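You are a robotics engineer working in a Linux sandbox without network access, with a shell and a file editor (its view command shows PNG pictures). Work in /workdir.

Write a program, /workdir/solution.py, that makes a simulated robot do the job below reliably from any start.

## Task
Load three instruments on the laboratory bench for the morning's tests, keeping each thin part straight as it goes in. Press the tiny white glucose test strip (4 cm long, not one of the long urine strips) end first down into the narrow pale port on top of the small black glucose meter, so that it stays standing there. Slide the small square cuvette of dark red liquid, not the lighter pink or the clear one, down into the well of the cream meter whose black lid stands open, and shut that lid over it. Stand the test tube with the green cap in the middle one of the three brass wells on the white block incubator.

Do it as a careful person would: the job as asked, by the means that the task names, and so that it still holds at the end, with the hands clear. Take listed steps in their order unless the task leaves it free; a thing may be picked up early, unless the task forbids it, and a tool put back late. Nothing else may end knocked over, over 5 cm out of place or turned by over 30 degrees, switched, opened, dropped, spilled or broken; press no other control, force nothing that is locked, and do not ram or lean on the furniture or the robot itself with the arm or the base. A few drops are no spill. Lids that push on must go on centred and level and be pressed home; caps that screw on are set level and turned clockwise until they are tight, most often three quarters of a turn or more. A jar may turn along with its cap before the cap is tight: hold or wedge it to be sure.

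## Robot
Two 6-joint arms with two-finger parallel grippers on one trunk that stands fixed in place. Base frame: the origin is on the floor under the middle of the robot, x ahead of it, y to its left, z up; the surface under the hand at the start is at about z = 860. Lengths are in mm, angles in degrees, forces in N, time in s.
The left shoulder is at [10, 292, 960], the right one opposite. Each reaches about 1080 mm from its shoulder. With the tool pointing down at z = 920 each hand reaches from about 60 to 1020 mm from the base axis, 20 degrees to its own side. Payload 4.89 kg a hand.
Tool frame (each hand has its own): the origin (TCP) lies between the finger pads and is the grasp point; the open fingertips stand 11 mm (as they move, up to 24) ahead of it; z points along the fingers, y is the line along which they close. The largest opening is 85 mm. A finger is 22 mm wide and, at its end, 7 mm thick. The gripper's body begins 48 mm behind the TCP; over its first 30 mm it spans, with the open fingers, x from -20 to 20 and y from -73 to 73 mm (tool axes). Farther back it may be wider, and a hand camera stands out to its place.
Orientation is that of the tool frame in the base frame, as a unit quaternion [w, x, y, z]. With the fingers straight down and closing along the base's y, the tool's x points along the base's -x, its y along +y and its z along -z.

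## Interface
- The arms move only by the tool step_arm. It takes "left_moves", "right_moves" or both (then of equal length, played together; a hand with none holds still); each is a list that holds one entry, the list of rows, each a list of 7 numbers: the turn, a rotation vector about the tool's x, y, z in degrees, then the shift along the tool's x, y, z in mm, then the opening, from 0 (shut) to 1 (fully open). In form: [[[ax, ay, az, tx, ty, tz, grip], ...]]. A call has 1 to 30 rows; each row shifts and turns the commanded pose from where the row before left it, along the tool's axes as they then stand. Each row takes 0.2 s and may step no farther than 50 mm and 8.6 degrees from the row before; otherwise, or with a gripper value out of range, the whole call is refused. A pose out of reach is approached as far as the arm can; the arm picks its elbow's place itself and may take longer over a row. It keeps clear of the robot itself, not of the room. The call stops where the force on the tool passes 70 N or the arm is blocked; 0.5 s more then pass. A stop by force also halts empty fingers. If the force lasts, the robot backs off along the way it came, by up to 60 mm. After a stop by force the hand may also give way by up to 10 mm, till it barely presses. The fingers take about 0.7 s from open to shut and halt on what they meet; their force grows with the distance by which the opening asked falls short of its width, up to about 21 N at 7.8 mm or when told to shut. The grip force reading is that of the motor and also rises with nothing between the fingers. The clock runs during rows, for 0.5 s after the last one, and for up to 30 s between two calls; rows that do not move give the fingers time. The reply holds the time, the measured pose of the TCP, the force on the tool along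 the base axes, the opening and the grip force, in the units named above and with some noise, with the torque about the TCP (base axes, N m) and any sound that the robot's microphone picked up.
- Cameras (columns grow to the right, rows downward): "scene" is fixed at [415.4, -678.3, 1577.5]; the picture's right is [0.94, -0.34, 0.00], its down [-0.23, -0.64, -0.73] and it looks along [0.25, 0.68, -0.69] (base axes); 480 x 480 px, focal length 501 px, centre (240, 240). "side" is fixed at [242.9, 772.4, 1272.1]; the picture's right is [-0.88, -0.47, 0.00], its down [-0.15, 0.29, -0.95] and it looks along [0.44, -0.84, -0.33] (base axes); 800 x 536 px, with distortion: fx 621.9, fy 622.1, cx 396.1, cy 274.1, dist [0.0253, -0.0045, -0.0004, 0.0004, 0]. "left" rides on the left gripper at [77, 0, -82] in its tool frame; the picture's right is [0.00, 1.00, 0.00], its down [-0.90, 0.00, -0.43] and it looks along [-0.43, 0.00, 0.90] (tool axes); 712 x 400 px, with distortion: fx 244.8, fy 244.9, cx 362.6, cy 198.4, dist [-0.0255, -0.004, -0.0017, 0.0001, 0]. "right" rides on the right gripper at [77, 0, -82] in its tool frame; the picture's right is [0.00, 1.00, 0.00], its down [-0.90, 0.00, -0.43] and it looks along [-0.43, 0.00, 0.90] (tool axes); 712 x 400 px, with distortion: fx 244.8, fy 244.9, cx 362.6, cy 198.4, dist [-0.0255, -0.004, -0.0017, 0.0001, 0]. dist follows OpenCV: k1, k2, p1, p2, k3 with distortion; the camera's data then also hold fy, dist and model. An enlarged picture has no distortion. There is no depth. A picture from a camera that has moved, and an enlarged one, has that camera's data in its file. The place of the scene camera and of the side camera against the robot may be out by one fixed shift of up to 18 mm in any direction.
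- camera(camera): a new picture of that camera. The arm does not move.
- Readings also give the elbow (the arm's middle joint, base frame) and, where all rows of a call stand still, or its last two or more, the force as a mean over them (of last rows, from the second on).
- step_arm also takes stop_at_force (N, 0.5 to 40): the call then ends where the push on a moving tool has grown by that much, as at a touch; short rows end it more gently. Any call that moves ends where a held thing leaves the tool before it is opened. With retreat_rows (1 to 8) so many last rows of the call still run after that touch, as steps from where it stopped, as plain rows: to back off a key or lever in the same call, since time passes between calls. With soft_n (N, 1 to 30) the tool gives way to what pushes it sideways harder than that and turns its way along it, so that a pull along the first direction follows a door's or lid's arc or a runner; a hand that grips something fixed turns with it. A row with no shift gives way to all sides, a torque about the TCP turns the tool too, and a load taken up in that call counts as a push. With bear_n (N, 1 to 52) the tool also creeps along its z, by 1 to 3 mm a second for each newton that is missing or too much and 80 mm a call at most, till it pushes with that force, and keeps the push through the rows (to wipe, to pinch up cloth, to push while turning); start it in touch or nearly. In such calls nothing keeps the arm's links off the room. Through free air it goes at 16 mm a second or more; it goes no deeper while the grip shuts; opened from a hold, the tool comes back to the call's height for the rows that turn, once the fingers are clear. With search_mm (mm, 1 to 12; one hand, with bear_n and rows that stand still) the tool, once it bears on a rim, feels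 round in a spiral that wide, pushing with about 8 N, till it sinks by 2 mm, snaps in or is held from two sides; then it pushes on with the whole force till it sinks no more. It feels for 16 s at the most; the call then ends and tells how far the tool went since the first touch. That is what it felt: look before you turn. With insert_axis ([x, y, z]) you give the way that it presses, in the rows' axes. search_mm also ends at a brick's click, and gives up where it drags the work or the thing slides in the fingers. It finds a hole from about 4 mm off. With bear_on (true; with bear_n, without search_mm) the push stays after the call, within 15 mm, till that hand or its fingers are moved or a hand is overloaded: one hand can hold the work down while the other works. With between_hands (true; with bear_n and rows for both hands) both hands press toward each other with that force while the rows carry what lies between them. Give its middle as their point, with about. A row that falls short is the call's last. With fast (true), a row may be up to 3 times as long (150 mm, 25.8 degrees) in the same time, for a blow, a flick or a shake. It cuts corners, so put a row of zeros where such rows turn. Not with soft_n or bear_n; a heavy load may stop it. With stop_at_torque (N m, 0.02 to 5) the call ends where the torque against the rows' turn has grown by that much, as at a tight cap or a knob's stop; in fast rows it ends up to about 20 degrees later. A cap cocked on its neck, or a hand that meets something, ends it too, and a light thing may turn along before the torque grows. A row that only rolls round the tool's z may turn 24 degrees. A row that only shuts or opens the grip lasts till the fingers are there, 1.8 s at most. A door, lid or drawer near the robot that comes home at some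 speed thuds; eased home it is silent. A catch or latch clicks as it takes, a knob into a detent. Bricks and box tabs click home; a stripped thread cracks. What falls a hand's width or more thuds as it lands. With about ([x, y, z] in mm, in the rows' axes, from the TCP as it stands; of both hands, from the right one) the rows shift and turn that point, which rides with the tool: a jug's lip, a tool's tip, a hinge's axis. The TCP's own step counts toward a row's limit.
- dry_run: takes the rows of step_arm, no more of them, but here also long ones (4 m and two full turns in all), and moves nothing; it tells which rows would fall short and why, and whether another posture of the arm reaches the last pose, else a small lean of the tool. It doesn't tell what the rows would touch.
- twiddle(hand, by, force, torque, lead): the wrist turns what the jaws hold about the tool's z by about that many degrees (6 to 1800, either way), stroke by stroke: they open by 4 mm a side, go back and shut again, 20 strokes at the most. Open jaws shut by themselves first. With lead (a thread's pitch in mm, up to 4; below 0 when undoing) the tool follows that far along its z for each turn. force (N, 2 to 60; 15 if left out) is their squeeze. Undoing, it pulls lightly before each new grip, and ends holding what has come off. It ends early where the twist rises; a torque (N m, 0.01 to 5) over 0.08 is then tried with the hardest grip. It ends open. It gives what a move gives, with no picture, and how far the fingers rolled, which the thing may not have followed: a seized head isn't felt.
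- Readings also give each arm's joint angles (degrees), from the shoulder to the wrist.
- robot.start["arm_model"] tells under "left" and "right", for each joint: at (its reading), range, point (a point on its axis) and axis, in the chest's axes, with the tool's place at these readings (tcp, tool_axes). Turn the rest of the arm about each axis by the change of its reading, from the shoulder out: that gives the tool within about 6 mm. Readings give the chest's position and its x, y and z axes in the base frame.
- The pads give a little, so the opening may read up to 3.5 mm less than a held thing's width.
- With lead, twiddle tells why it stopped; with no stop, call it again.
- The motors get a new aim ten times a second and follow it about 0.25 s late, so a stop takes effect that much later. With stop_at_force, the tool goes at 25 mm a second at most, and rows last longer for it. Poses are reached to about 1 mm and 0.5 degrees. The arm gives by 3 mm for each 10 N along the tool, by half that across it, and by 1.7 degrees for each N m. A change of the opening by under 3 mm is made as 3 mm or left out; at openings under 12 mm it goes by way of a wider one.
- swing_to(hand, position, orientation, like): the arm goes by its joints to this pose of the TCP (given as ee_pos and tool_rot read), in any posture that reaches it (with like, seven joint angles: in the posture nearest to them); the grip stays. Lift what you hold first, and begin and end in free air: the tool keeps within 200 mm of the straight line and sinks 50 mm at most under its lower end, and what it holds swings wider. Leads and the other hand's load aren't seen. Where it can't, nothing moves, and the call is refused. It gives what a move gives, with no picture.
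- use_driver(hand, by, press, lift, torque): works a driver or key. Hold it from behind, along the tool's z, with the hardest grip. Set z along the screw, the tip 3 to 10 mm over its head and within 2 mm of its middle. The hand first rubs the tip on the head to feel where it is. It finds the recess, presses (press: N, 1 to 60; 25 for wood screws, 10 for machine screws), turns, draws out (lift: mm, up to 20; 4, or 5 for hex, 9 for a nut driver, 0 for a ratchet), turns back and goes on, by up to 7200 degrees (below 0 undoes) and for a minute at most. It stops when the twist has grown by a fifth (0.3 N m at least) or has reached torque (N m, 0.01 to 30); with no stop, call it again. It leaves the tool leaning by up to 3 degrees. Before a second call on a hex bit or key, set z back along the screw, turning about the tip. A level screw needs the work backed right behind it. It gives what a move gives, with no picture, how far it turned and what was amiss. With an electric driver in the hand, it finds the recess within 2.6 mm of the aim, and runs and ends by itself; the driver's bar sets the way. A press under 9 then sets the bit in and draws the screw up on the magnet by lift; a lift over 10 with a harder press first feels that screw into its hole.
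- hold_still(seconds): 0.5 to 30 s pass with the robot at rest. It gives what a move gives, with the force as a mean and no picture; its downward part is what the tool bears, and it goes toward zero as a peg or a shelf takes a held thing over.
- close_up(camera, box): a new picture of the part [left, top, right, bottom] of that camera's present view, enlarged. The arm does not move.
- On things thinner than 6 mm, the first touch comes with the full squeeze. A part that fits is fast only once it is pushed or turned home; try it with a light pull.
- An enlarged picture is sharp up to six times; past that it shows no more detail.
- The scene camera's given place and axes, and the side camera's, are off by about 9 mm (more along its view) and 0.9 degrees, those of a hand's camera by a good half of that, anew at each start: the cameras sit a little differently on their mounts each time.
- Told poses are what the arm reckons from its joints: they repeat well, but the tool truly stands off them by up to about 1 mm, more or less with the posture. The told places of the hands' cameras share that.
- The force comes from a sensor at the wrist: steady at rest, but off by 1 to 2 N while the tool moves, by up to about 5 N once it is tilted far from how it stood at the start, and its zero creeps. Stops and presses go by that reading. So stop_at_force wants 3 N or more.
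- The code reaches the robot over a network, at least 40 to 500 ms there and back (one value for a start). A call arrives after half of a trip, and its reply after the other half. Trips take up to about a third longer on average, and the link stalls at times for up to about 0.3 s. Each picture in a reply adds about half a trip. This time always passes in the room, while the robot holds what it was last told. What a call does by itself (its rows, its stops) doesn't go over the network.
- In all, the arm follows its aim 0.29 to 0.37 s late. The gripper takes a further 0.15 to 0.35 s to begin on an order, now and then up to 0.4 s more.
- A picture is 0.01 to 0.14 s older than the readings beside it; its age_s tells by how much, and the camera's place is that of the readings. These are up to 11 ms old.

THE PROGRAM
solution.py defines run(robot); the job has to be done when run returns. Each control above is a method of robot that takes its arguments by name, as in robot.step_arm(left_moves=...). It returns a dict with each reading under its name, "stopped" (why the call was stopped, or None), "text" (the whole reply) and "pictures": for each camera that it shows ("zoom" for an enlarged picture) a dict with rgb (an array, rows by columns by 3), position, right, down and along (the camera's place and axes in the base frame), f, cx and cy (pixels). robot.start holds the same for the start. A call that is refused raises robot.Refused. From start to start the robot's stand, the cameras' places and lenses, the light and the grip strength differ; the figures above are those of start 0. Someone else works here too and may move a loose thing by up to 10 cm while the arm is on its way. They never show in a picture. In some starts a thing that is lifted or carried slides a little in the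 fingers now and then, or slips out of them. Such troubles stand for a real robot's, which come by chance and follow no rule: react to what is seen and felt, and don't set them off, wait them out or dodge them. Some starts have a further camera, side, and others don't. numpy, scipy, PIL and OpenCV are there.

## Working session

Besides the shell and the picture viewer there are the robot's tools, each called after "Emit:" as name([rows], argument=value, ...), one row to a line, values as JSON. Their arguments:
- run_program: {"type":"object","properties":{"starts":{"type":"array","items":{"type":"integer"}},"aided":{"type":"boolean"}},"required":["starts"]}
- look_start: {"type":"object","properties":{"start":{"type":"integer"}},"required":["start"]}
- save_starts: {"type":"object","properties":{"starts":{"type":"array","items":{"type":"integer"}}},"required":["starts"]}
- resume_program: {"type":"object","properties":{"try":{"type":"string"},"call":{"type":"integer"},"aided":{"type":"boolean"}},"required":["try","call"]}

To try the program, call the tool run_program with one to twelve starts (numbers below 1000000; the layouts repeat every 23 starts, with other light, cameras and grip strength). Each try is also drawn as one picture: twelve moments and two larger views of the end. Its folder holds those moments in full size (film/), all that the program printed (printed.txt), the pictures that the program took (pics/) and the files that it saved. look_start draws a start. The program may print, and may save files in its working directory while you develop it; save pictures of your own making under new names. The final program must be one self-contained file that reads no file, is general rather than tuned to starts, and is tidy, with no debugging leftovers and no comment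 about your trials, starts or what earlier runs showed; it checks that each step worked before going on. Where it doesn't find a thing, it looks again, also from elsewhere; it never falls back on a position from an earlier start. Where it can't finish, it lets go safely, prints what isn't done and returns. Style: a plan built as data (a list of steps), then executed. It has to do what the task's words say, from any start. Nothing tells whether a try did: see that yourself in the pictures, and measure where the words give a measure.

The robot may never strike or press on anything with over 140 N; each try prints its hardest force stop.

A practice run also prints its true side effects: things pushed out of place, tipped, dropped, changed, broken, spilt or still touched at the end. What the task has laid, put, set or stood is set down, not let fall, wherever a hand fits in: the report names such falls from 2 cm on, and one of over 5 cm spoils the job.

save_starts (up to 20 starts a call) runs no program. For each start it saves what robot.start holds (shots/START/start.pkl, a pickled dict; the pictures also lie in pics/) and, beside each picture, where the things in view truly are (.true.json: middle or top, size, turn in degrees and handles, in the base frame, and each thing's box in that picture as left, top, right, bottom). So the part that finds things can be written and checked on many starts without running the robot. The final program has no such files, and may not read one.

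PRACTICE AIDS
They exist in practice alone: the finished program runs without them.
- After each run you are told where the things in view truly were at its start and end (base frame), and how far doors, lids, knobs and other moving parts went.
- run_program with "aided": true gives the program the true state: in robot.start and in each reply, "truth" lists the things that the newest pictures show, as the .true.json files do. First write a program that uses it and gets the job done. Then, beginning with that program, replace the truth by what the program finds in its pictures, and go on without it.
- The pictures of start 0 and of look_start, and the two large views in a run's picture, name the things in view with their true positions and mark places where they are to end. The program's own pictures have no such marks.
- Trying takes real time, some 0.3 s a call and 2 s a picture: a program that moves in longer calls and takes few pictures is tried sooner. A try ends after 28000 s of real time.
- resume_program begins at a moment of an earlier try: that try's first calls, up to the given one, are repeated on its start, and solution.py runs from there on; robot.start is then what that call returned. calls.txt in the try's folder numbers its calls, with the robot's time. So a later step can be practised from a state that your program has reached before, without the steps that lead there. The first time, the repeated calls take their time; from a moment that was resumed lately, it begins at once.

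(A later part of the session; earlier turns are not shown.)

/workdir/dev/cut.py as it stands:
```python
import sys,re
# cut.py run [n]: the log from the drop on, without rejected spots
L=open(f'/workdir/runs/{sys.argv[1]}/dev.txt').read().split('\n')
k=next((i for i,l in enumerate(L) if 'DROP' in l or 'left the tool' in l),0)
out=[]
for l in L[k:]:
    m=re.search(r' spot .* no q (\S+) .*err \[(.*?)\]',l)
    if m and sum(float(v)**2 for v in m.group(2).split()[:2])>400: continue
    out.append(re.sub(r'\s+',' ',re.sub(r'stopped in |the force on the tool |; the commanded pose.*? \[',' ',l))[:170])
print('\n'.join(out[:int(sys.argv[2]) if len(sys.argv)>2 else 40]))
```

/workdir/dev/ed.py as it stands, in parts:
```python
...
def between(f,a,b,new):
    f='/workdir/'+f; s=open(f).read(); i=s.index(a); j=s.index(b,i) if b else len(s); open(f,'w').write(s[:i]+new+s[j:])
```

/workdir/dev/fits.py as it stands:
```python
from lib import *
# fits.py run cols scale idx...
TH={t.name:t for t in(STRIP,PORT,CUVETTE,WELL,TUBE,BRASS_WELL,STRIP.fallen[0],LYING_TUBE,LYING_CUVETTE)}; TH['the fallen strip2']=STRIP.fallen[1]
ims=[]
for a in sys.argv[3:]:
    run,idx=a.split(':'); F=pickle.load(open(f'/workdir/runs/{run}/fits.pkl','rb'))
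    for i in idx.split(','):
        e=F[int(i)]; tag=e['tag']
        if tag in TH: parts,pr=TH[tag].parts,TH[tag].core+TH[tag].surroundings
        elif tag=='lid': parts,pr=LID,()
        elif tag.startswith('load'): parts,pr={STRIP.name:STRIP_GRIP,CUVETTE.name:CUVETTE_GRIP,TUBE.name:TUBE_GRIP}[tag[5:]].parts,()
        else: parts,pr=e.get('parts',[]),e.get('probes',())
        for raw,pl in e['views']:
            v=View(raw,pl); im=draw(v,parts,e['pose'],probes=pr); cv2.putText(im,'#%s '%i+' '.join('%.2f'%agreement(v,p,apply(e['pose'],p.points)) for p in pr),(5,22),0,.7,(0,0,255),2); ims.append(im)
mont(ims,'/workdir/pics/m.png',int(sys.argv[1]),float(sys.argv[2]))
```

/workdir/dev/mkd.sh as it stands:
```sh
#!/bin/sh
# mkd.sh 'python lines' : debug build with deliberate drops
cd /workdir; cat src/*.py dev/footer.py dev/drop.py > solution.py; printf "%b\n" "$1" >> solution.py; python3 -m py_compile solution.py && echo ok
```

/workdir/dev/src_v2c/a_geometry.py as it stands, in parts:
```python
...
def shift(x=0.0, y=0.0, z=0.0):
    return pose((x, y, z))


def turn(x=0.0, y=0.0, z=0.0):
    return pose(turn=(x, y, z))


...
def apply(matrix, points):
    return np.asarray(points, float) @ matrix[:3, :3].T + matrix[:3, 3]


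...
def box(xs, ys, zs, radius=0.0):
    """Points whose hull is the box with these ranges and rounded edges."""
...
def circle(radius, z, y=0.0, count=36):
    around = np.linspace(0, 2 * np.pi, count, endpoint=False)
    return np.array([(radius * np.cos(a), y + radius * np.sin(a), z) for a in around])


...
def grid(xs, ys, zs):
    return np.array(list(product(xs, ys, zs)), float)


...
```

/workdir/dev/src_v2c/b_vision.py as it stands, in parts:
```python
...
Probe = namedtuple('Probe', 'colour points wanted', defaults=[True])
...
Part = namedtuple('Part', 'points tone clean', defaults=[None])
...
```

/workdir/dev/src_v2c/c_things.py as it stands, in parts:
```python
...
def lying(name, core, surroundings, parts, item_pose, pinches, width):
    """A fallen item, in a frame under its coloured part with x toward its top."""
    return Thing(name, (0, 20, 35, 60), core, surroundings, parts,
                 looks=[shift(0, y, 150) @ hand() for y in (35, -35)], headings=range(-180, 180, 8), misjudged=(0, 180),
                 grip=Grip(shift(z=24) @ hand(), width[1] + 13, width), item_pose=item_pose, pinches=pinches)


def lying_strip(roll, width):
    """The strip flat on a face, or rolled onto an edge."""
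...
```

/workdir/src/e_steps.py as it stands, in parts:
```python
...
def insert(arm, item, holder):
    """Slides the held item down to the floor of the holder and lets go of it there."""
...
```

Emit:
run_program(starts=[2,3,7], aided=true)

```text
start 2: the program ran to its end; ended at 610 s after 466 calls; force stops 0; side effects: none; picture: runs/032_start2/film.png
truly, at the start (base frame, mm): glucose strip middle [640.0, -380.0, 884.0], turned -90.0 degrees; glucose meter strip port top [560.0, -420.0, 920.0], turned -90.0 degrees; sample cuvette middle [560.0, -60.0, 888.0], turned -90.0 degrees; haemoglobin meter cuvette well top [855.0, -80.0, 932.0], turned -90.0 degrees; haemoglobin meter lid middle [936.0, -80.0, 977.0], turned to 95.0 degrees (shut 0.0, open 95.0); reagent tube middle [550.0, 450.0, 915.0], turned -90.0 degrees; block incubator middle well top [855.0, 150.0, 948.0], turned -90.0 degrees; sponge middle [550.0, -230.0, 876.0]; control cuvette middle [560.0, -100.0, 888.0], turned -90.0 degrees; strip canister middle [840.0, -165.0, 1382.0], turned -88.0 degrees; cuvette stand middle [560.0, -60.0, 870.0], turned -90.0 degrees; strip canister middle [839.0, -96.0, 1382.0], turned -79.0 degrees; haemoglobin meter read key middle [719.0, -125.0, 902.0], slid to -0.0 (shut 0.0, open 2.0); blank cuvette middle [560.0, -20.0, 888.0], turned -90.0 degrees; glucose meter middle [545.0, -420.0, 897.0], turned -90.0 degrees; label printer print key middle [750.0, -350.0, 937.0], slid to -0.0 (shut 0.0, open 2.0)
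truly, at the end (base frame, mm): glucose strip middle [540.0, -437.0, 923.0], turned 149.0 degrees; glucose meter strip port top [560.0, -420.0, 920.0], turned -90.0 degrees; sample cuvette middle [855.0, -80.0, 955.0], turned -180.0 degrees; haemoglobin meter cuvette well top [855.0, -80.0, 932.0], turned -90.0 degrees; haemoglobin meter lid middle [936.0, -80.0, 977.0], turned to 95.0 degrees (shut 0.0, open 95.0); reagent tube middle [550.0, 450.0, 915.0], turned -90.0 degrees; block incubator middle well top [855.0, 150.0, 948.0], turned -90.0 degrees; haemoglobin meter middle [800.0, -80.0, 906.0], turned -90.0 degrees; haemoglobin meter plug middle [988.0, -140.0, 1050.0], turned -90.0 degrees; haemoglobin meter cord middle [960.0, -139.0, 913.0]; haemoglobin meter zero key middle [719.0, -80.0, 902.0], slid to -0.0 (shut 0.0, open 2.0); haemoglobin meter read key middle [719.0, -125.0, 902.0], slid to -0.0 (shut 0.0, open 2.0); haemoglobin meter power switch middle [718.0, -30.0, 903.0], turned to -0.0 degrees (shut 0.0, open 24.0); block incubator plug middle [988.0, 80.0, 1050.0], turned -90.0 degrees; block incubator cord middle [961.0, 83.0, 913.0]; label printer lid middle [846.0, -310.0, 960.0], turned to -0.0 degrees (shut 0.0, open 95.0)
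truly, parts that move: haemoglobin meter lid turns from 0 (shut) to 95 (open) degrees: 95 at the start, 95 to 95 on the way, 95 at the end; haemoglobin meter read key slides from 0 (shut) to 2 (open) mm: -0 at the start, -0 to -0 on the way, -0 at the end; label printer print key slides from 0 (shut) to 2 (open) mm: -0 at the start, -0 to -0 on the way, -0 at the end; label printer power switch turns from 0 (shut) to 24 (open) degrees: -0 at the start, -0 to -0 on the way, -0 at the end; urine strip reader power switch turns from 0 (shut) to 24 (open) degrees: -0 at the start, -0 to -0 on the way, -0 at the end; urine strip reader start key slides from 0 (shut) to 2 (open) mm: -0 at the start, -0 to -0 on the way, -0 at the end; haemoglobin meter zero key slides from 0 (shut) to 2 (open) mm: -0 at the start, -0 to -0 on the way, -0 at the end; haemoglobin meter power switch turns from 0 (shut) to 24 (open) degrees: -0 at the start, -0 to -0 on the way, -0 at the end
Setback: dropped on purpose.
Setback: the glucose strip was not found.
Setback: the glucose strip was not found.
Setback: dropped on purpose.
Not done: press the strip into the glucose meter (the glucose strip was not found).

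start 3: the program ran to its end; ended at 636 s after 485 calls; force stops 0; side effects: none; picture: runs/032_start3/film.png
truly, at the start (base frame, mm): glucose strip middle [690.0, -380.0, 884.0], turned -90.0 degrees; glucose meter strip port top [610.0, -420.0, 920.0], turned -90.0 degrees; sample cuvette middle [610.0, -60.0, 888.0], turned -90.0 degrees; haemoglobin meter cuvette well top [905.0, -80.0, 932.0], turned -90.0 degrees; haemoglobin meter lid middle [986.0, -80.0, 977.0], turned to 95.0 degrees (shut 0.0, open 95.0); reagent tube middle [600.0, 450.0, 915.0], turned -90.0 degrees; block incubator middle well top [905.0, 150.0, 948.0], turned -90.0 degrees; blood tube middle [580.0, 200.0, 915.0], turned -90.0 degrees; blood tube middle [620.0, 160.0, 915.0], turned -90.0 degrees; sponge middle [600.0, -230.0, 876.0]; blood tube middle [620.0, 240.0, 915.0], turned -90.0 degrees; blood tube middle [580.0, 280.0, 915.0], turned -90.0 degrees; sample rack middle [600.0, 220.0, 885.0], turned -90.0 degrees; glucose meter middle [595.0, -420.0, 897.0], turned -90.0 degrees; control cuvette middle [610.0, -100.0, 888.0], turned -90.0 degrees; blank cuvette middle [610.0, -20.0, 888.0], turned -90.0 degrees
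truly, at the end (base frame, mm): glucose strip middle [594.0, -400.0, 923.0], turned 58.0 degrees; glucose meter strip port top [610.0, -420.0, 920.0], turned -90.0 degrees; sample cuvette middle [904.0, -81.0, 955.0], turned -180.0 degrees; haemoglobin meter cuvette well top [905.0, -80.0, 932.0], turned -90.0 degrees; haemoglobin meter lid middle [986.0, -80.0, 977.0], turned to 95.0 degrees (shut 0.0, open 95.0); reagent tube middle [600.0, 450.0, 915.0], turned -90.0 degrees; block incubator middle well top [905.0, 150.0, 948.0], turned -90.0 degrees; haemoglobin meter middle [850.0, -80.0, 906.0], turned -90.0 degrees; haemoglobin meter plug middle [1038.0, -140.0, 1050.0], turned -90.0 degrees; haemoglobin meter cord middle [1010.0, -139.0, 913.0]; haemoglobin meter zero key middle [769.0, -80.0, 902.0], slid to -0.0 (shut 0.0, open 2.0); haemoglobin meter read key middle [769.0, -125.0, 902.0], slid to -0.0 (shut 0.0, open 2.0); haemoglobin meter power switch middle [768.0, -30.0, 903.0], turned to -0.0 degrees (shut 0.0, open 24.0); block incubator plug middle [1038.0, 80.0, 1050.0], turned -90.0 degrees; block incubator cord middle [1011.0, 83.0, 913.0]; label printer lid middle [896.0, -310.0, 960.0], turned to -0.0 degrees (shut 0.0, open 95.0)
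truly, parts that move: haemoglobin meter lid turns from 0 (shut) to 95 (open) degrees: 95 at the start, 95 to 95 on the way, 95 at the end; label printer power switch turns from 0 (shut) to 24 (open) degrees: -0 at the start, -0 to -0 on the way, -0 at the end; label printer print key slides from 0 (shut) to 2 (open) mm: -0 at the start, -0 to -0 on the way, -0 at the end; urine strip reader power switch turns from 0 (shut) to 24 (open) degrees: -0 at the start, -0 to -0 on the way, -0 at the end; urine strip reader start key slides from 0 (shut) to 2 (open) mm: -0 at the start, -0 to -0 on the way, -0 at the end; haemoglobin meter read key slides from 0 (shut) to 2 (open) mm: -0 at the start, -0 to -0 on the way, -0 at the end; haemoglobin meter zero key slides from 0 (shut) to 2 (open) mm: -0 at the start, -0 to -0 on the way, -0 at the end; haemoglobin meter power switch turns from 0 (shut) to 24 (open) degrees: -0 at the start, -0 to -0 on the way, -0 at the end
Setback: dropped on purpose.
Setback: the glucose strip was not found.
Setback: the glucose strip was not found.
Setback: dropped on purpose.
Not done: press the strip into the glucose meter (the glucose strip was not found).

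start 7: the program ran to its end; ended at 396 s after 309 calls; force stops 0; side effects: none; picture: runs/032_start7/film.png
truly, at the start (base frame, mm): glucose strip middle [640.0, -430.0, 884.0], turned -90.0 degrees; glucose meter strip port top [560.0, -470.0, 920.0], turned -90.0 degrees; sample cuvette middle [560.0, -110.0, 888.0], turned -90.0 degrees; haemoglobin meter cuvette well top [855.0, -130.0, 932.0], turned -90.0 degrees; haemoglobin meter lid middle [936.0, -130.0, 977.0], turned to 95.0 degrees (shut 0.0, open 95.0); reagent tube middle [550.0, 400.0, 915.0], turned -90.0 degrees; block incubator middle well top [855.0, 100.0, 948.0], turned -90.0 degrees; sponge middle [550.0, -280.0, 876.0]; blood tube middle [530.0, 150.0, 915.0], turned -90.0 degrees; control cuvette middle [560.0, -150.0, 888.0], turned -90.0 degrees; blood tube middle [530.0, 230.0, 915.0], turned -90.0 degrees; blood tube middle [570.0, 190.0, 915.0], turned -90.0 degrees; blood tube middle [570.0, 110.0, 915.0], turned -90.0 degrees; cuvette stand middle [560.0, -110.0, 870.0], turned -90.0 degrees; blank cuvette middle [560.0, -70.0, 888.0], turned -90.0 degrees; sample rack middle [550.0, 170.0, 885.0], turned -90.0 degrees
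truly, at the end (base frame, mm): glucose strip middle [565.0, -468.0, 940.0], turned 93.0 degrees; glucose meter strip port top [565.0, -468.0, 920.0], turned -87.0 degrees; sample cuvette middle [855.0, -130.0, 955.0], turned -90.0 degrees; haemoglobin meter cuvette well top [855.0, -130.0, 932.0], turned -90.0 degrees; haemoglobin meter lid middle [936.0, -130.0, 977.0], turned to 95.0 degrees (shut 0.0, open 95.0); reagent tube middle [550.0, 400.0, 915.0], turned -90.0 degrees; block incubator middle well top [855.0, 100.0, 948.0], turned -90.0 degrees; haemoglobin meter middle [800.0, -130.0, 906.0], turned -90.0 degrees; haemoglobin meter plug middle [988.0, -190.0, 1050.0], turned -90.0 degrees; haemoglobin meter cord middle [960.0, -189.0, 913.0]; haemoglobin meter zero key middle [719.0, -130.0, 902.0], slid to -0.0 (shut 0.0, open 2.0); haemoglobin meter read key middle [719.0, -175.0, 902.0], slid to -0.0 (shut 0.0, open 2.0); haemoglobin meter power switch middle [718.0, -80.0, 903.0], turned to -0.0 degrees (shut 0.0, open 24.0); block incubator plug middle [988.0, 30.0, 1050.0], turned -90.0 degrees; block incubator cord middle [961.0, 33.0, 913.0]; label printer lid middle [846.0, -360.0, 960.0], turned to -0.0 degrees (shut 0.0, open 95.0)
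truly, parts that move: haemoglobin meter lid turns from 0 (shut) to 95 (open) degrees: 95 at the start, 95 to 95 on the way, 95 at the end; microscope photo key slides from 0 (shut) to 2 (open) mm: -0 at the start, -0 to -0 on the way, -0 at the end; label printer print key slides from 0 (shut) to 2 (open) mm: -0 at the start, -0 to -0 on the way, -0 at the end; label printer power switch turns from 0 (shut) to 24 (open) degrees: -0 at the start, -0 to -0 on the way, -0 at the end; urine strip reader power switch turns from 0 (shut) to 24 (open) degrees: -0 at the start, -0 to -0 on the way, -0 at the end; urine strip reader start key slides from 0 (shut) to 2 (open) mm: -0 at the start, -0 to -0 on the way, -0 at the end; haemoglobin meter power switch turns from 0 (shut) to 24 (open) degrees: -0 at the start, -0 to -0 on the way, -0 at the end; haemoglobin meter zero key slides from 0 (shut) to 2 (open) mm: -0 at the start, -0 to -0 on the way, -0 at the end
Setback: dropped on purpose.
Setback: the fingers did not close on the fallen strip.
Setback: dropped on purpose.
All three instruments are loaded and the lid is shut.
```

```bash
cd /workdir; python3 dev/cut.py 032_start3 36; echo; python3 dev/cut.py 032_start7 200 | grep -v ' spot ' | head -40
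```

```text
 83.7 DROP the glucose strip row 13 [ 610.1 -421.5 985.5]
 83.7 lies [ 594. -400. 923.] (90, 58.0)
 90.5 #12 glance lucose strip 1 no q 0.73 like [0.] err [ 15.66 -20.79 11.67] yaw -0.2
 95.4 #13 measure lucose strip 1 no q 0.64 like [0.] err [ 93.37 19.69 -40.5 ] yaw -0.3
 101.3 #14 spot lucose strip OK q 0.68 err [ 5.14 -119.65 -39.01] yaw 23.2
 101.3 #15 spot lucose strip OK q 0.65 err [ -1.91 -111.9 -25. ] yaw 5.5
 101.3 #16 spot lucose strip OK q 0.65 err [-21.26 -95.66 17. ] yaw 11.8
 117.2 #17 measure lucose strip 1 no q 0.43 like [0.] err [ -0.55 -115.48 -39.75] yaw 31.2
 121.0 #18 measure lucose strip 1 no q 0.20 like [0.] err [-25.47 -99.43 16.39] yaw 11.3
 123.3 #19 measure lucose strip 1 no q 0.37 like [1.] err [ -2.42 -111.48 -25.06] yaw 2.1
 128.9 #21 spot fallen strip OK q 0.63 err [ 21.7 -42.37 -39.55] yaw 80.7
 144.6 #22 measure fallen strip 1 no q 0.00 like [0.] err [ 21.7 -42.37 -39.55] yaw 80.7
 162.8 #24 spot lucose strip OK q 0.93 err [ -1.54 -111.27 -39. ] yaw 7.5
 162.8 #25 spot lucose strip OK q 0.73 err [ 0.43 -114.19 -25. ] yaw 30.7
 162.8 #26 spot lucose strip OK q 0.93 err [-0.41 -3.86 17. ] yaw -3.7
 162.8 #27 spot lucose strip OK q 0.93 err [ -4.06 -112.76 17. ] yaw 13.4
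 179.1 #28 measure lucose strip 1 no q 0.41 like [0.] err [ -2.46 -112.29 -38.74] yaw 8.6
 182.7 #29 measure lucose strip 1 no q 0.40 like [1.] err [ -10.35 -108.84 16.34] yaw 3.8
 185.6 #30 measure lucose strip 1 no q 0.00 like [0.02] err [-0.41 -3.86 17. ] yaw -3.7
 225.5 #33 spot fallen strip no q 0.51 err [ 2.42 -5.1 -2.09] yaw 79.1
 225.5 #34 spot fallen strip OK q 0.83 err [ 23.68 -29.53 -24.55] yaw 81.1
 225.5 #35 spot fallen strip OK q 0.60 err [0.63 0.08 0.45] yaw 84.7
 242.2 #36 measure fallen strip 1 no q 0.01 like [0.] err [ 23.54 -30.4 -24.63] yaw 81.1
 245.6 #37 measure fallen strip 1 no q 0.80 like [0.] err [-0.08 1.12 0.62] yaw 85.2
 256.9 #38 glance lucose strip 1 no q 0.61 like [0.] err [ 15.69 -20.79 11.32] yaw -0.1
 264.1 #39 spot lucose strip OK q 0.70 err [ -1.61 -113.54 -24.99] yaw 18.6
 264.1 #40 spot lucose strip OK q 0.67 err [-21.42 -95.81 17. ] yaw 10.8
 279.6 #41 measure lucose strip 1 no q 0.46 like [1.] err [ -1.83 -113.82 -24.75] yaw 18.1
 283.1 #42 measure lucose strip 1 no q 0.14 like [0.] err [-21.13 -98.59 17. ] yaw 10.9
 287.4 #43 spot lucose strip OK q 0.61 err [-20.72 -52.92 16.99] yaw -25.4
 302.1 #44 measure lucose strip 1 no q 0.00 like [0.] err [-20.72 -52.92 16.99] yaw -25.4
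 321.6 #45 spot lucose strip OK q 0.85 err [ -1.85 -111.11 -39. ] yaw 9.8
 321.6 #46 spot lucose strip OK q 1.00 err [ -2.22 -113.67 -25. ] yaw 23.8
 321.6 #47 spot lucose strip OK q 0.93 err [-0.41 -3.96 17. ] yaw -4.2
 321.6 #48 spot lucose strip OK q 0.64 err [ -3.18 -116.09 17. ] yaw 18.3
 337.2 #49 measure lucose strip 1 no q 0.39 like [1.] err [ -1.36 -114.6 -24.94] yaw 23.6

 62.0 DROP the glucose strip row 13 [ 559.8 -471.4 985.7]
 62.0 lies [ 481. -507. 861.] (90, 130.0)
 67.3 #13 glance lucose strip 1 no q 0.70 like [0.] err [78.83 36.35 72.52] yaw -0.3
 69.9 #14 measure lucose strip 1 no q 0.51 like [0.] err [155.67 76.93 21.46] yaw 0.2
 86.4 #29 measure fallen strip 1 OK q 0.89 like [1.] err [ 2.31 0.44 -4.65] yaw -140.6
 88.3 #30 measure fallen strip 2 OK q 0.94 like [1. 1.] err [0.57 0.21 0.22] yaw -140.2
 98.3 call 95 STOP row 7 (right hand): changed by as much as was asked 492.3, -498.2, 885.9] [-0.1, 0.1, -0.7] 20.7 []
 110.6 #31 glance lucose strip 1 no q 0.72 like [0.01] err [84.32 35.64 68.97] yaw 0.2
 127.7 #44 measure fallen strip 1 OK q 0.88 like [1.] err [ 2.33 0.68 -4.49] yaw -140.5
 129.5 #45 measure fallen strip 2 OK q 0.88 like [1. 1.] err [0.62 0.47 0.42] yaw -140.3
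 140.1 call 132 STOP row 9 (right hand): changed by as much as was asked 491.4, -496.9, 884.1] [-0.8, 0.5, 0.8] 20.7 []
 154.4 call 140 STOP row 4 (right hand): changed by as much as was asked 436.8, -60.3, 884.4] [-0.7, -0.4, 0.0] 6.0 []
 154.4 lower False [0.2 0.19 0.4 ]
 155.8 call 141 STOP row 4 (right hand): changed by as much as was asked 436.8, -60.3, 884.4] [-0.7, -0.6, 0.0] 6.0 []
 169.0 #46 measure fallen strip 1 OK q 0.90 like [1.] err [ 2.92 0.08 -3.56] yaw 179.9
 170.8 #47 measure fallen strip 2 OK q 0.99 like [1. 1.] err [ 2.09 0.44 -1.04] yaw -180.0
 181.1 call 154 STOP row 7 (left hand): changed by as much as was asked 438.4, -59.6, 884.2] [0.1, -0.1, 0.6] 20.7 []
 197.0 #48 glance lucose strip 1 OK q 1.00 like [1.] err [ 1.09 14.86 5.29] yaw 85.0
 214.1 #49 glance meter's port 1 OK q 1.00 like [1.] err [-0.31 -0.72 -0.21] yaw 2.9
 216.0 #50 measure meter's port 1 OK q 1.00 like [1.] err [-0.09 -0.58 -0.32] yaw 3.0
 218.0 #51 measure meter's port 2 OK q 0.99 like [1. 1.] err [-0.17 -0.55 -0.55] yaw 3.0
 219.9 #52 measure meter's port 1 OK q 1.00 like [1.] err [-0.04 -0.52 -0.49] yaw 3.1
 221.8 #53 measure meter's port 2 OK q 0.99 like [1. 1.] err [-0.13 -0.59 0.13] yaw 3.0
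 221.8 #54 load q 1.00 moved [-0.14 0. 0.13 -0. -0. 0. ] err [ 0.56 -1.54 -1.38] tilt 0 open 1.6
 227.5 lower True [0.14 0.1 6.87]
 229.6 call 185 STOP row 7 (right hand): changed by as much as was asked 565.1, -468.0, 963.0] [-0.1, 0.1, 0.4] 1.6 []
 234.1 #55 glance lucose strip 1 OK q 0.93 like [1.] err [ 0.04 -0.47 -1. ] yaw 3.3
 245.1 #57 measure meter's well 1 OK q 1.00 like [1.] err [ 0.14 -0.05 0.03] yaw -0.0
 246.9 #58 measure meter's well 2 OK q 1.00 like [1. 1.] err [ 0.02 -0. 0.01] yaw 0.0
 249.4 #59 measure meter's well 3 OK q 1.00 like [1. 1. 1.] err [ 0.17 -0.06 -0.08] yaw -0.0
 260.9 #62 measure red cuvette 1 OK q 1.00 like [1.] err [-0.23 0.07 2.08] yaw -0.0
 262.7 #63 measure red cuvette 2 OK q 1.00 like [1. 1.] err [ 1.19 -0. 0.25] yaw -0.5
 273.1 call 227 STOP [650.9, -130.2, 1049.7] [0.7, 1.4, 0.7] 26.0 ['heard: thud']
 275.1 DROP the dark red cuvette row 9 [ 650.8 -130.2 1049.7]
 275.1 lies [ 654. -148. 866.] (90, -24.0)
 282.1 #64 glance red cuvette 1 no q 0.00 like [0.] err [201.17 17.94 88.92] yaw -0.0
 287.8 #65 measure red cuvette 1 no q 0.02 like [0.] err [-96.26 38.06 21.59] yaw -1.1
 298.7 #71 measure llen cuvette 1 OK q 0.98 like [1.] err [ 1.02 -0.49 -0.4 ] yaw -23.7
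 300.5 #72 measure llen cuvette 2 OK q 0.87 like [1. 1.] err [ 0.9 -0.37 -0.16] yaw -23.6
 310.8 call 260 STOP row 8 (right hand): changed by as much as was asked 640.5, -141.6, 884.1] [0.2, 0.5, 1.1] 28.1 []
```

```bash
cd /workdir; python3 dev/cut.py 032_start2 200 | grep 'fallen strip' | head -12; cd dev; python3 fits.py 3 0.75 032_start3:12,26,33,35,37,14
```

```text
 203.6 #32 spot fallen strip no q 0.58 err [ 18.03 2.72 -27.1 ] yaw -90.3
 203.6 #33 spot fallen strip OK q 0.64 err [ 0.34 -0.37 -2.11] yaw -83.2
 203.6 #36 spot fallen strip no q 0.32 err [ 19.26 2.97 -24.55] yaw -74.3
 203.6 #37 spot fallen strip no q 0.47 err [ 2.43 -0.14 0.46] yaw -77.4
 226.7 #39 measure fallen strip 1 no q 0.36 like [0.] err [ 1.41 -1.77 -1.12] yaw -88.2
 231.0 #40 spot fallen strip OK q 0.65 err [-0.92 0.29 0.45] yaw -86.1
 243.3 #41 measure fallen strip 1 no q 0.40 like [0.] err [-1.34 -2.69 -0.1 ] yaw -84.5
 353.5 #58 spot fallen strip no q 0.55 err [ 17.51 2.79 -27.1 ] yaw -83.3
 353.5 #59 spot fallen strip no q 0.36 err [ 4.16 0.7 -2.1 ] yaw -71.6
 353.5 #61 spot fallen strip no q 0.58 err [ 16.03 2.62 -24.55] yaw -85.7
 353.5 #62 spot fallen strip no q 0.38 err [2.76 0.09 0.46] yaw -75.0
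```

View /workdir/pics/m.png

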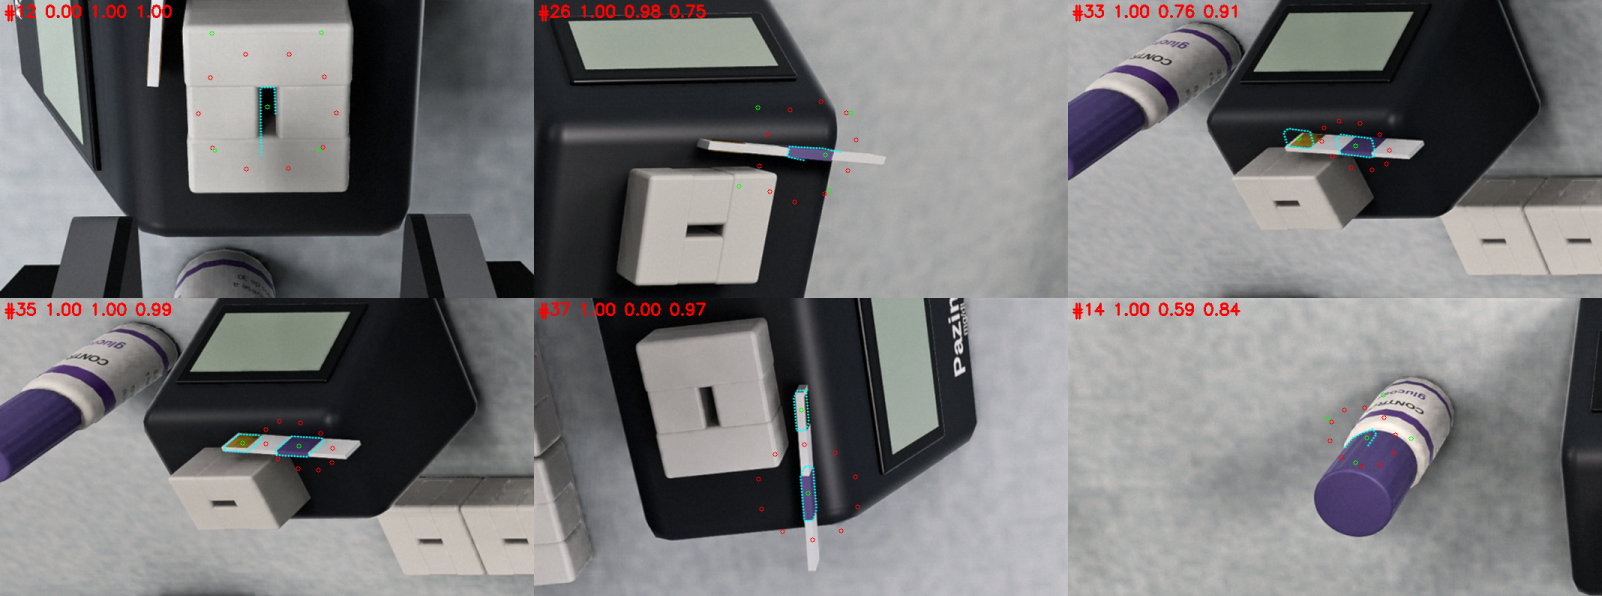

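```bash
cd /workdir; python3 - <<'E'
import sys; sys.path.insert(0,'dev')
from ed import *
between('src/c_things.py','def lying_strip(','\n\nSTRIP_GRIP','''def lying_strip(roll, width):
    """The strip flat on a face, or rolled onto an edge, where its gold contact shows only from aside."""
    half_height = 3.45 if roll else 0.9
    item_pose = shift(-23, 0, half_height) @ turn(y=90) @ turn(z=roll)
    band = Part(apply(item_pose, box((-0.9, 0.9), (-3.45, 3.45), (18, 28))), 'purple')
    contact = Part(apply(item_pose, box((-0.9, 0.9), (-3, 3), (1, 8))), 'yellow')
    return lying(
        'the fallen strip',
        core=[Probe('purple', grid([0], [0], [half_height]))],
        surroundings=[Probe('brass', grid([-18.5], [0], [half_height])),
                      Probe('purple', circle(11, half_height, count=10), False)],
        parts=[band] if roll else [band, contact],
        item_pose=item_pose, pinches=(-17, 0, 20, -26), width=width)
''')
E
dev/mkd.sh '_SEED=0; _DROPS={STRIP:(9,14)}; PLAN[:]=PLAN[:3]'
```

```text
ok
```

Emit:
run_program(starts=[2,3], aided=true)

```text
start 2: the program ran to its end; ended at 655 s after 529 calls; force stops 0; side effects: glucose strip was dropped, not set down; picture: runs/033_start2/film.png
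truly, at the start (base frame, mm): glucose strip middle [640.0, -380.0, 884.0], turned -90.0 degrees; glucose meter strip port top [560.0, -420.0, 920.0], turned -90.0 degrees; sample cuvette middle [560.0, -60.0, 888.0], turned -90.0 degrees; haemoglobin meter cuvette well top [855.0, -80.0, 932.0], turned -90.0 degrees; haemoglobin meter lid middle [936.0, -80.0, 977.0], turned to 95.0 degrees (shut 0.0, open 95.0); reagent tube middle [550.0, 450.0, 915.0], turned -90.0 degrees; block incubator middle well top [855.0, 150.0, 948.0], turned -90.0 degrees; sponge middle [550.0, -230.0, 876.0]; control cuvette middle [560.0, -100.0, 888.0], turned -90.0 degrees; strip canister middle [840.0, -165.0, 1382.0], turned -88.0 degrees; cuvette stand middle [560.0, -60.0, 870.0], turned -90.0 degrees; strip canister middle [839.0, -96.0, 1382.0], turned -79.0 degrees; haemoglobin meter read key middle [719.0, -125.0, 902.0], slid to -0.0 (shut 0.0, open 2.0); blank cuvette middle [560.0, -20.0, 888.0], turned -90.0 degrees; glucose meter middle [545.0, -420.0, 897.0], turned -90.0 degrees; label printer print key middle [750.0, -350.0, 937.0], slid to -0.0 (shut 0.0, open 2.0)
truly, at the end (base frame, mm): glucose strip middle [289.0, -158.0, 861.0], turned 97.0 degrees; glucose meter strip port top [560.0, -420.0, 920.0], turned -90.0 degrees; sample cuvette middle [560.0, -60.0, 888.0], turned -90.0 degrees; haemoglobin meter cuvette well top [855.0, -80.0, 932.0], turned -90.0 degrees; haemoglobin meter lid middle [936.0, -80.0, 977.0], turned to 95.0 degrees (shut 0.0, open 95.0); reagent tube middle [550.0, 450.0, 915.0], turned -90.0 degrees; block incubator middle well top [855.0, 150.0, 948.0], turned -90.0 degrees; balance tube middle [550.0, 490.0, 915.0], turned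 -90.0 degrees; spore test vial middle [550.0, 410.0, 899.0], turned -90.0 degrees; sponge middle [550.0, -230.0, 876.0]; work rack middle [550.0, 430.0, 880.0], turned -90.0 degrees; control cuvette middle [560.0, -100.0, 888.0], turned -90.0 degrees; glucose meter middle [545.0, -420.0, 897.0], turned -90.0 degrees; microscope photo key middle [588.0, 810.0, 956.0], slid to -0.0 (shut 0.0, open 2.0); blood tube middle [530.0, 280.0, 915.0], turned -90.0 degrees; centrifuge power switch middle [663.0, 493.0, 927.0], turned to -0.0 degrees (shut 0.0, open 24.0)
truly, parts that move: haemoglobin meter lid turns from 0 (shut) to 95 (open) degrees: 95 at the start, 95 to 95 on the way, 95 at the end; haemoglobin meter read key slides from 0 (shut) to 2 (open) mm: -0 at the start, -0 to -0 on the way, -0 at the end; label printer print key slides from 0 (shut) to 2 (open) mm: -0 at the start, -0 to -0 on the way, -0 at the end; label printer power switch turns from 0 (shut) to 24 (open) degrees: -0 at the start, -0 to -0 on the way, -0 at the end; urine strip reader power switch turns from 0 (shut) to 24 (open) degrees: -0 at the start, -0 to -0 on the way, -0 at the end; urine strip reader start key slides from 0 (shut) to 2 (open) mm: -0 at the start, -0 to -0 on the way, -0 at the end; haemoglobin meter zero key slides from 0 (shut) to 2 (open) mm: -0 at the start, -0 to -0 on the way, -0 at the end; haemoglobin meter power switch turns from 0 (shut) to 24 (open) degrees: -0 at the start, -0 to -0 on the way, -0 at the end
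Setback: dropped on purpose.
Setback: the fingers did not close on the fallen strip.
Setback: the glucose strip slipped out of the fingers.
Setback: the glucose strip was not found.
Setback: the glucose strip was not found.
Not done: press the strip into the glucose meter (the glucose strip was not found).

start 3: the program ran to its end; ended at 373 s after 211 calls; force stops 0; side effects: none; picture: runs/033_start3/film.png
truly, at the start (base frame, mm): glucose strip middle [690.0, -380.0, 884.0], turned -90.0 degrees; glucose meter strip port top [610.0, -420.0, 920.0], turned -90.0 degrees; sample cuvette middle [610.0, -60.0, 888.0], turned -90.0 degrees; haemoglobin meter cuvette well top [905.0, -80.0, 932.0], turned -90.0 degrees; haemoglobin meter lid middle [986.0, -80.0, 977.0], turned to 95.0 degrees (shut 0.0, open 95.0); reagent tube middle [600.0, 450.0, 915.0], turned -90.0 degrees; block incubator middle well top [905.0, 150.0, 948.0], turned -90.0 degrees; blood tube middle [580.0, 200.0, 915.0], turned -90.0 degrees; blood tube middle [620.0, 160.0, 915.0], turned -90.0 degrees; sponge middle [600.0, -230.0, 876.0]; blood tube middle [620.0, 240.0, 915.0], turned -90.0 degrees; blood tube middle [580.0, 280.0, 915.0], turned -90.0 degrees; sample rack middle [600.0, 220.0, 885.0], turned -90.0 degrees; glucose meter middle [595.0, -420.0, 897.0], turned -90.0 degrees; control cuvette middle [610.0, -100.0, 888.0], turned -90.0 degrees; blank cuvette middle [610.0, -20.0, 888.0], turned -90.0 degrees
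truly, at the end (base frame, mm): glucose strip middle [610.0, -420.0, 940.0], turned 90.0 degrees; glucose meter strip port top [610.0, -420.0, 920.0], turned -90.0 degrees; sample cuvette middle [610.0, -60.0, 888.0], turned -90.0 degrees; haemoglobin meter cuvette well top [905.0, -80.0, 932.0], turned -90.0 degrees; haemoglobin meter lid middle [986.0, -80.0, 977.0], turned to 95.0 degrees (shut 0.0, open 95.0); reagent tube middle [600.0, 450.0, 915.0], turned -90.0 degrees; block incubator middle well top [905.0, 150.0, 948.0], turned -90.0 degrees; glucose meter middle [595.0, -420.0, 897.0], turned -90.0 degrees; dropper cap middle [600.0, -510.0, 911.0], turned -90.0 degrees; control dropper middle [600.0, -510.0, 890.0], turned -90.0 degrees; strip stand middle [690.0, -398.0, 869.0], turned -90.0 degrees; label printer power switch middle [768.0, -366.0, 902.0], turned to -0.0 degrees (shut 0.0, open 24.0); urine strip reader power switch middle [796.0, -500.0, 944.0], turned to -0.0 degrees (shut 0.0, open 24.0); label printer print key middle [800.0, -350.0, 937.0], slid to -0.0 (shut 0.0, open 2.0); sponge middle [600.0, -230.0, 876.0]; urine strip reader start key middle [797.0, -590.0, 944.0], slid to -0.0 (shut 0.0, open 2.0)
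truly, parts that move: haemoglobin meter lid turns from 0 (shut) to 95 (open) degrees: 95 at the start, 95 to 95 on the way, 95 at the end; label printer power switch turns from 0 (shut) to 24 (open) degrees: -0 at the start, -0 to -0 on the way, -0 at the end; label printer print key slides from 0 (shut) to 2 (open) mm: -0 at the start, -0 to -0 on the way, -0 at the end; urine strip reader power switch turns from 0 (shut) to 24 (open) degrees: -0 at the start, -0 to -0 on the way, -0 at the end; urine strip reader start key slides from 0 (shut) to 2 (open) mm: -0 at the start, -0 to -0 on the way, -0 at the end; haemoglobin meter zero key slides from 0 (shut) to 2 (open) mm: -0 at the start, -0 to -0 on the way, -0 at the end; haemoglobin meter power switch turns from 0 (shut) to 24 (open) degrees: -0 at the start, -0 to -0 on the way, -0 at the end; haemoglobin meter read key slides from 0 (shut) to 2 (open) mm: -0 at the start, -0 to -0 on the way, -0 at the end
Setback: dropped on purpose.
Setback: the glucose strip is not seen in the left hand.
All three instruments are loaded and the lid is shut.
```

```bash
cd /workdir; python3 dev/cut.py 033_start2 300 | grep -v ' spot ' | grep -v 'lucose strip 1 no' | head -30; echo; python3 dev/cut.py 033_start3 200 | grep -v ' spot '| grep -v 'measure lucose strip 1 no' | head -40
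```

```text
 79.0 DROP the glucose strip row 11 [ 539.6 -421. 999.5]
 79.0 lies [ 454. -429. 861.] (90, 94.0)
 114.5 #26 measure fallen strip 1 OK q 0.89 like [1.] err [ 1.27 -0.07 -4.47] yaw -176.2
 117.0 #27 measure fallen strip 2 OK q 0.90 like [1. 1.] err [ 0.25 0.27 -1.66] yaw -176.0
 128.4 call 93 STOP row 7 (right hand): changed by as much as was asked 468.4, -427.5, 883.6] [0.3, -0.6, 0.7] 20.8 []
 145.0 call 101 STOP row 5 (right hand): changed by as much as was asked 437.6, -60.1, 883.7] [-0.5, -0.6, 1.5] 5.6 []
 145.0 lower False [-0.55 0.12 -0.27]
 146.5 call 102 STOP row 3 (right hand): changed by as much as was asked 437.5, -60.1, 883.7] [-0.4, -0.6, 1.4] 5.6 []
 163.2 #28 measure fallen strip 1 OK q 0.89 like [1.] err [ 1.14 -0.7 -3.76] yaw 179.9
 165.6 #29 measure fallen strip 2 OK q 0.90 like [1. 1.] err [-0.07 -0. 0.07] yaw -180.0
 177.8 call 115 STOP row 9 (left hand): changed by as much as was asked 437.0, -60.2, 883.9] [0.0, 0.1, 0.0] 20.8 []
 340.1 #66 measure fallen strip 1 OK q 0.89 like [1.] err [ 1.25 -0.73 -4.81] yaw -180.0
 342.6 #67 measure fallen strip 2 OK q 0.90 like [1. 1.] err [-0.17 -0.06 -0.32] yaw -179.8
 354.9 call 266 STOP row 11 (right hand): changed by as much as was asked 388.1, -72.0, 883.6] [-0.1, -0.8, 1.7] 20.8 []
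 362.6 call 270 STOP row 3 (right hand): the held thing left the tool 437.1, -60.1, 915.5] [-0.5, -0.4, 1.2] 0.0 ['heard: thud, thud']
 381.7 #69 measure fallen strip 1 no q 0.00 like [0.] err [134. 98. -0.1] yaw 180.0


 82.1 DROP the glucose strip row 13 [ 609.5 -420.7 986.9]
 82.1 lies [ 531. -418. 861.] (90, -90.0)
 88.7 #13 glance lucose strip 1 no q 0.96 like [0.] err [78.79 -2.79 73.94] yaw 0.1
 118.7 #28 measure fallen strip 1 OK q 0.89 like [1.] err [ 2.06 -0.74 -3.87] yaw 0.2
 121.1 #29 measure fallen strip 2 OK q 0.88 like [1. 1.] err [ 0.91 -0.09 0.04] yaw -0.0
 133.0 call 97 STOP row 8 (right hand): changed by as much as was asked 517.8, -417.6, 884.1] [0.7, -0.8, -0.5] 20.9 []
 149.3 call 105 STOP row 4 (right hand): changed by as much as was asked 403.3, -59.9, 884.5] [0.0, -1.2, -0.1] 6.0 []
 149.3 lower False [0.4 0.03 0.57]
 151.0 call 106 STOP row 4 (right hand): changed by as much as was asked 403.2, -59.9, 884.5] [0.0, -0.6, -0.1] 6.0 []
 166.7 #30 measure fallen strip 1 OK q 0.99 like [1.] err [ 1.12 -0.78 -2.8 ] yaw -0.1
 169.2 #31 measure fallen strip 2 OK q 1.00 like [1. 1.] err [ 0.18 -0.22 0.47] yaw -0.3
 182.5 call 119 STOP row 8 (left hand): changed by as much as was asked 403.2, -61.0, 884.2] [0.4, 0.4, 0.6] 20.9 []
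 200.3 #32 glance lucose strip 1 no q 0.33 like [0.] err [ 0.3 14.89 8. ] yaw 85.4
 218.9 call 135 STOP row 4 (left hand): changed by as much as was asked 402.7, -60.0, 884.4] [0.5, 0.3, 0.6] 6.0 []
 218.9 lower False [-0.3 -0.03 0.4 ]
 220.5 call 136 STOP row 3 (left hand): changed by as much as was asked 402.7, -60.0, 884.3] [0.6, 0.5, 0.2] 6.5 []
 238.8 #33 glance lucose strip 1 no q 0.76 like [0.] err [ 193.78 -360.8 74.09] yaw -0.1
 247.2 #34 measure fallen strip 1 OK q 0.90 like [1.] err [ 2.38 -0.05 -3.57] yaw -0.2
 249.8 #35 measure fallen strip 2 OK q 0.89 like [1. 1.] err [ 1.24 0.43 -0.6 ] yaw -0.3
 261.4 call 156 STOP row 7 (right hand): changed by as much as was asked 403.6, -59.3, 884.2] [0.7, -0.5, 0.4] 20.9 []
 273.7 call 162 STOP row 4 (right hand): changed by as much as was asked 403.1, -60.2, 884.2] [1.2, -1.4, -1.0] 6.0 []
 273.7 lower False [ 0.1 -0.27 0.2 ]
 275.4 call 163 STOP row 3 (right hand): changed by as much as was asked 403.1, -60.1, 884.2] [1.3, -1.3, -0.9] 6.0 []
 290.4 #36 measure fallen strip 1 OK q 1.00 like [1.] err [ 1.6 -0.7 -2.38] yaw -0.2
 292.8 #37 measure fallen strip 2 OK q 0.98 like [1. 1.] err [ 0.57 -0.27 0.23] yaw -0.3
 304.6 call 176 STOP row 10 (left hand): changed by as much as was asked 403.0, -61.1, 884.3] [-0.2, 0.2, 0.2] 20.9 []
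 322.6 #38 glance lucose strip 1 OK q 1.00 like [1.] err [-0.03 13.94 6.08] yaw 85.0
 343.0 #39 glance meter's port 1 OK q 0.99 like [1.] err [-0.08 -1. 0.17] yaw 0.0
 343.0 #40 load q 1.00 moved [ 0.01 -0. 0.61 -0. 0. -0. ] err [-0.01 0.66 1.38] tilt 0 open 1.7
 349.6 call 198 STOP row 4 (right hand): changed by as much as was asked 610.0, -420.7, 979.5] [1.0, -0.9, -0.4] 1.7 []
 349.6 lower False [ 0. 0.83 15.56]
 353.0 #41 glance meter's port 1 OK q 0.98 like [1.] err [-0.25 -1.21 0.17] yaw 0.0
 353.0 #42 load q 1.00 moved [ 0.01 0. -0.06 -0. 0. -0. ] err [-0. -0.48 0.66] tilt 0 open 1.7
 359.8 call 205 STOP row 5 (right hand): changed by as much as was asked 609.6, -420.9, 979.5] [1.2, -0.6, -1.6] 1.7 []
 359.8 lower False [ 0.01 -0.52 13.95]
 365.3 call 206 STOP row 2 (right hand): it sank and bears again, or is held from two sides 609.7, -419.9, 965.4] [0.6, -0.6, 0.2] 1.7 []
 365.3 feel True [-0.08 0.71 -0.1 ]
 366.8 call 207 STOP row 3 (right hand): changed by as much as was asked 609.7, -419.8, 965.4] [0.8, -0.6, -0.6] 1.7 []
 372.2 #43 glance lucose strip 1 OK q 1.00 like [1.] err [-0.1 -0.97 -0.65] yaw 0.1
```

```bash
cd /workdir/dev; python3 fits.py 2 0.9 033_start3:32,38
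```

```text
(no output)
```

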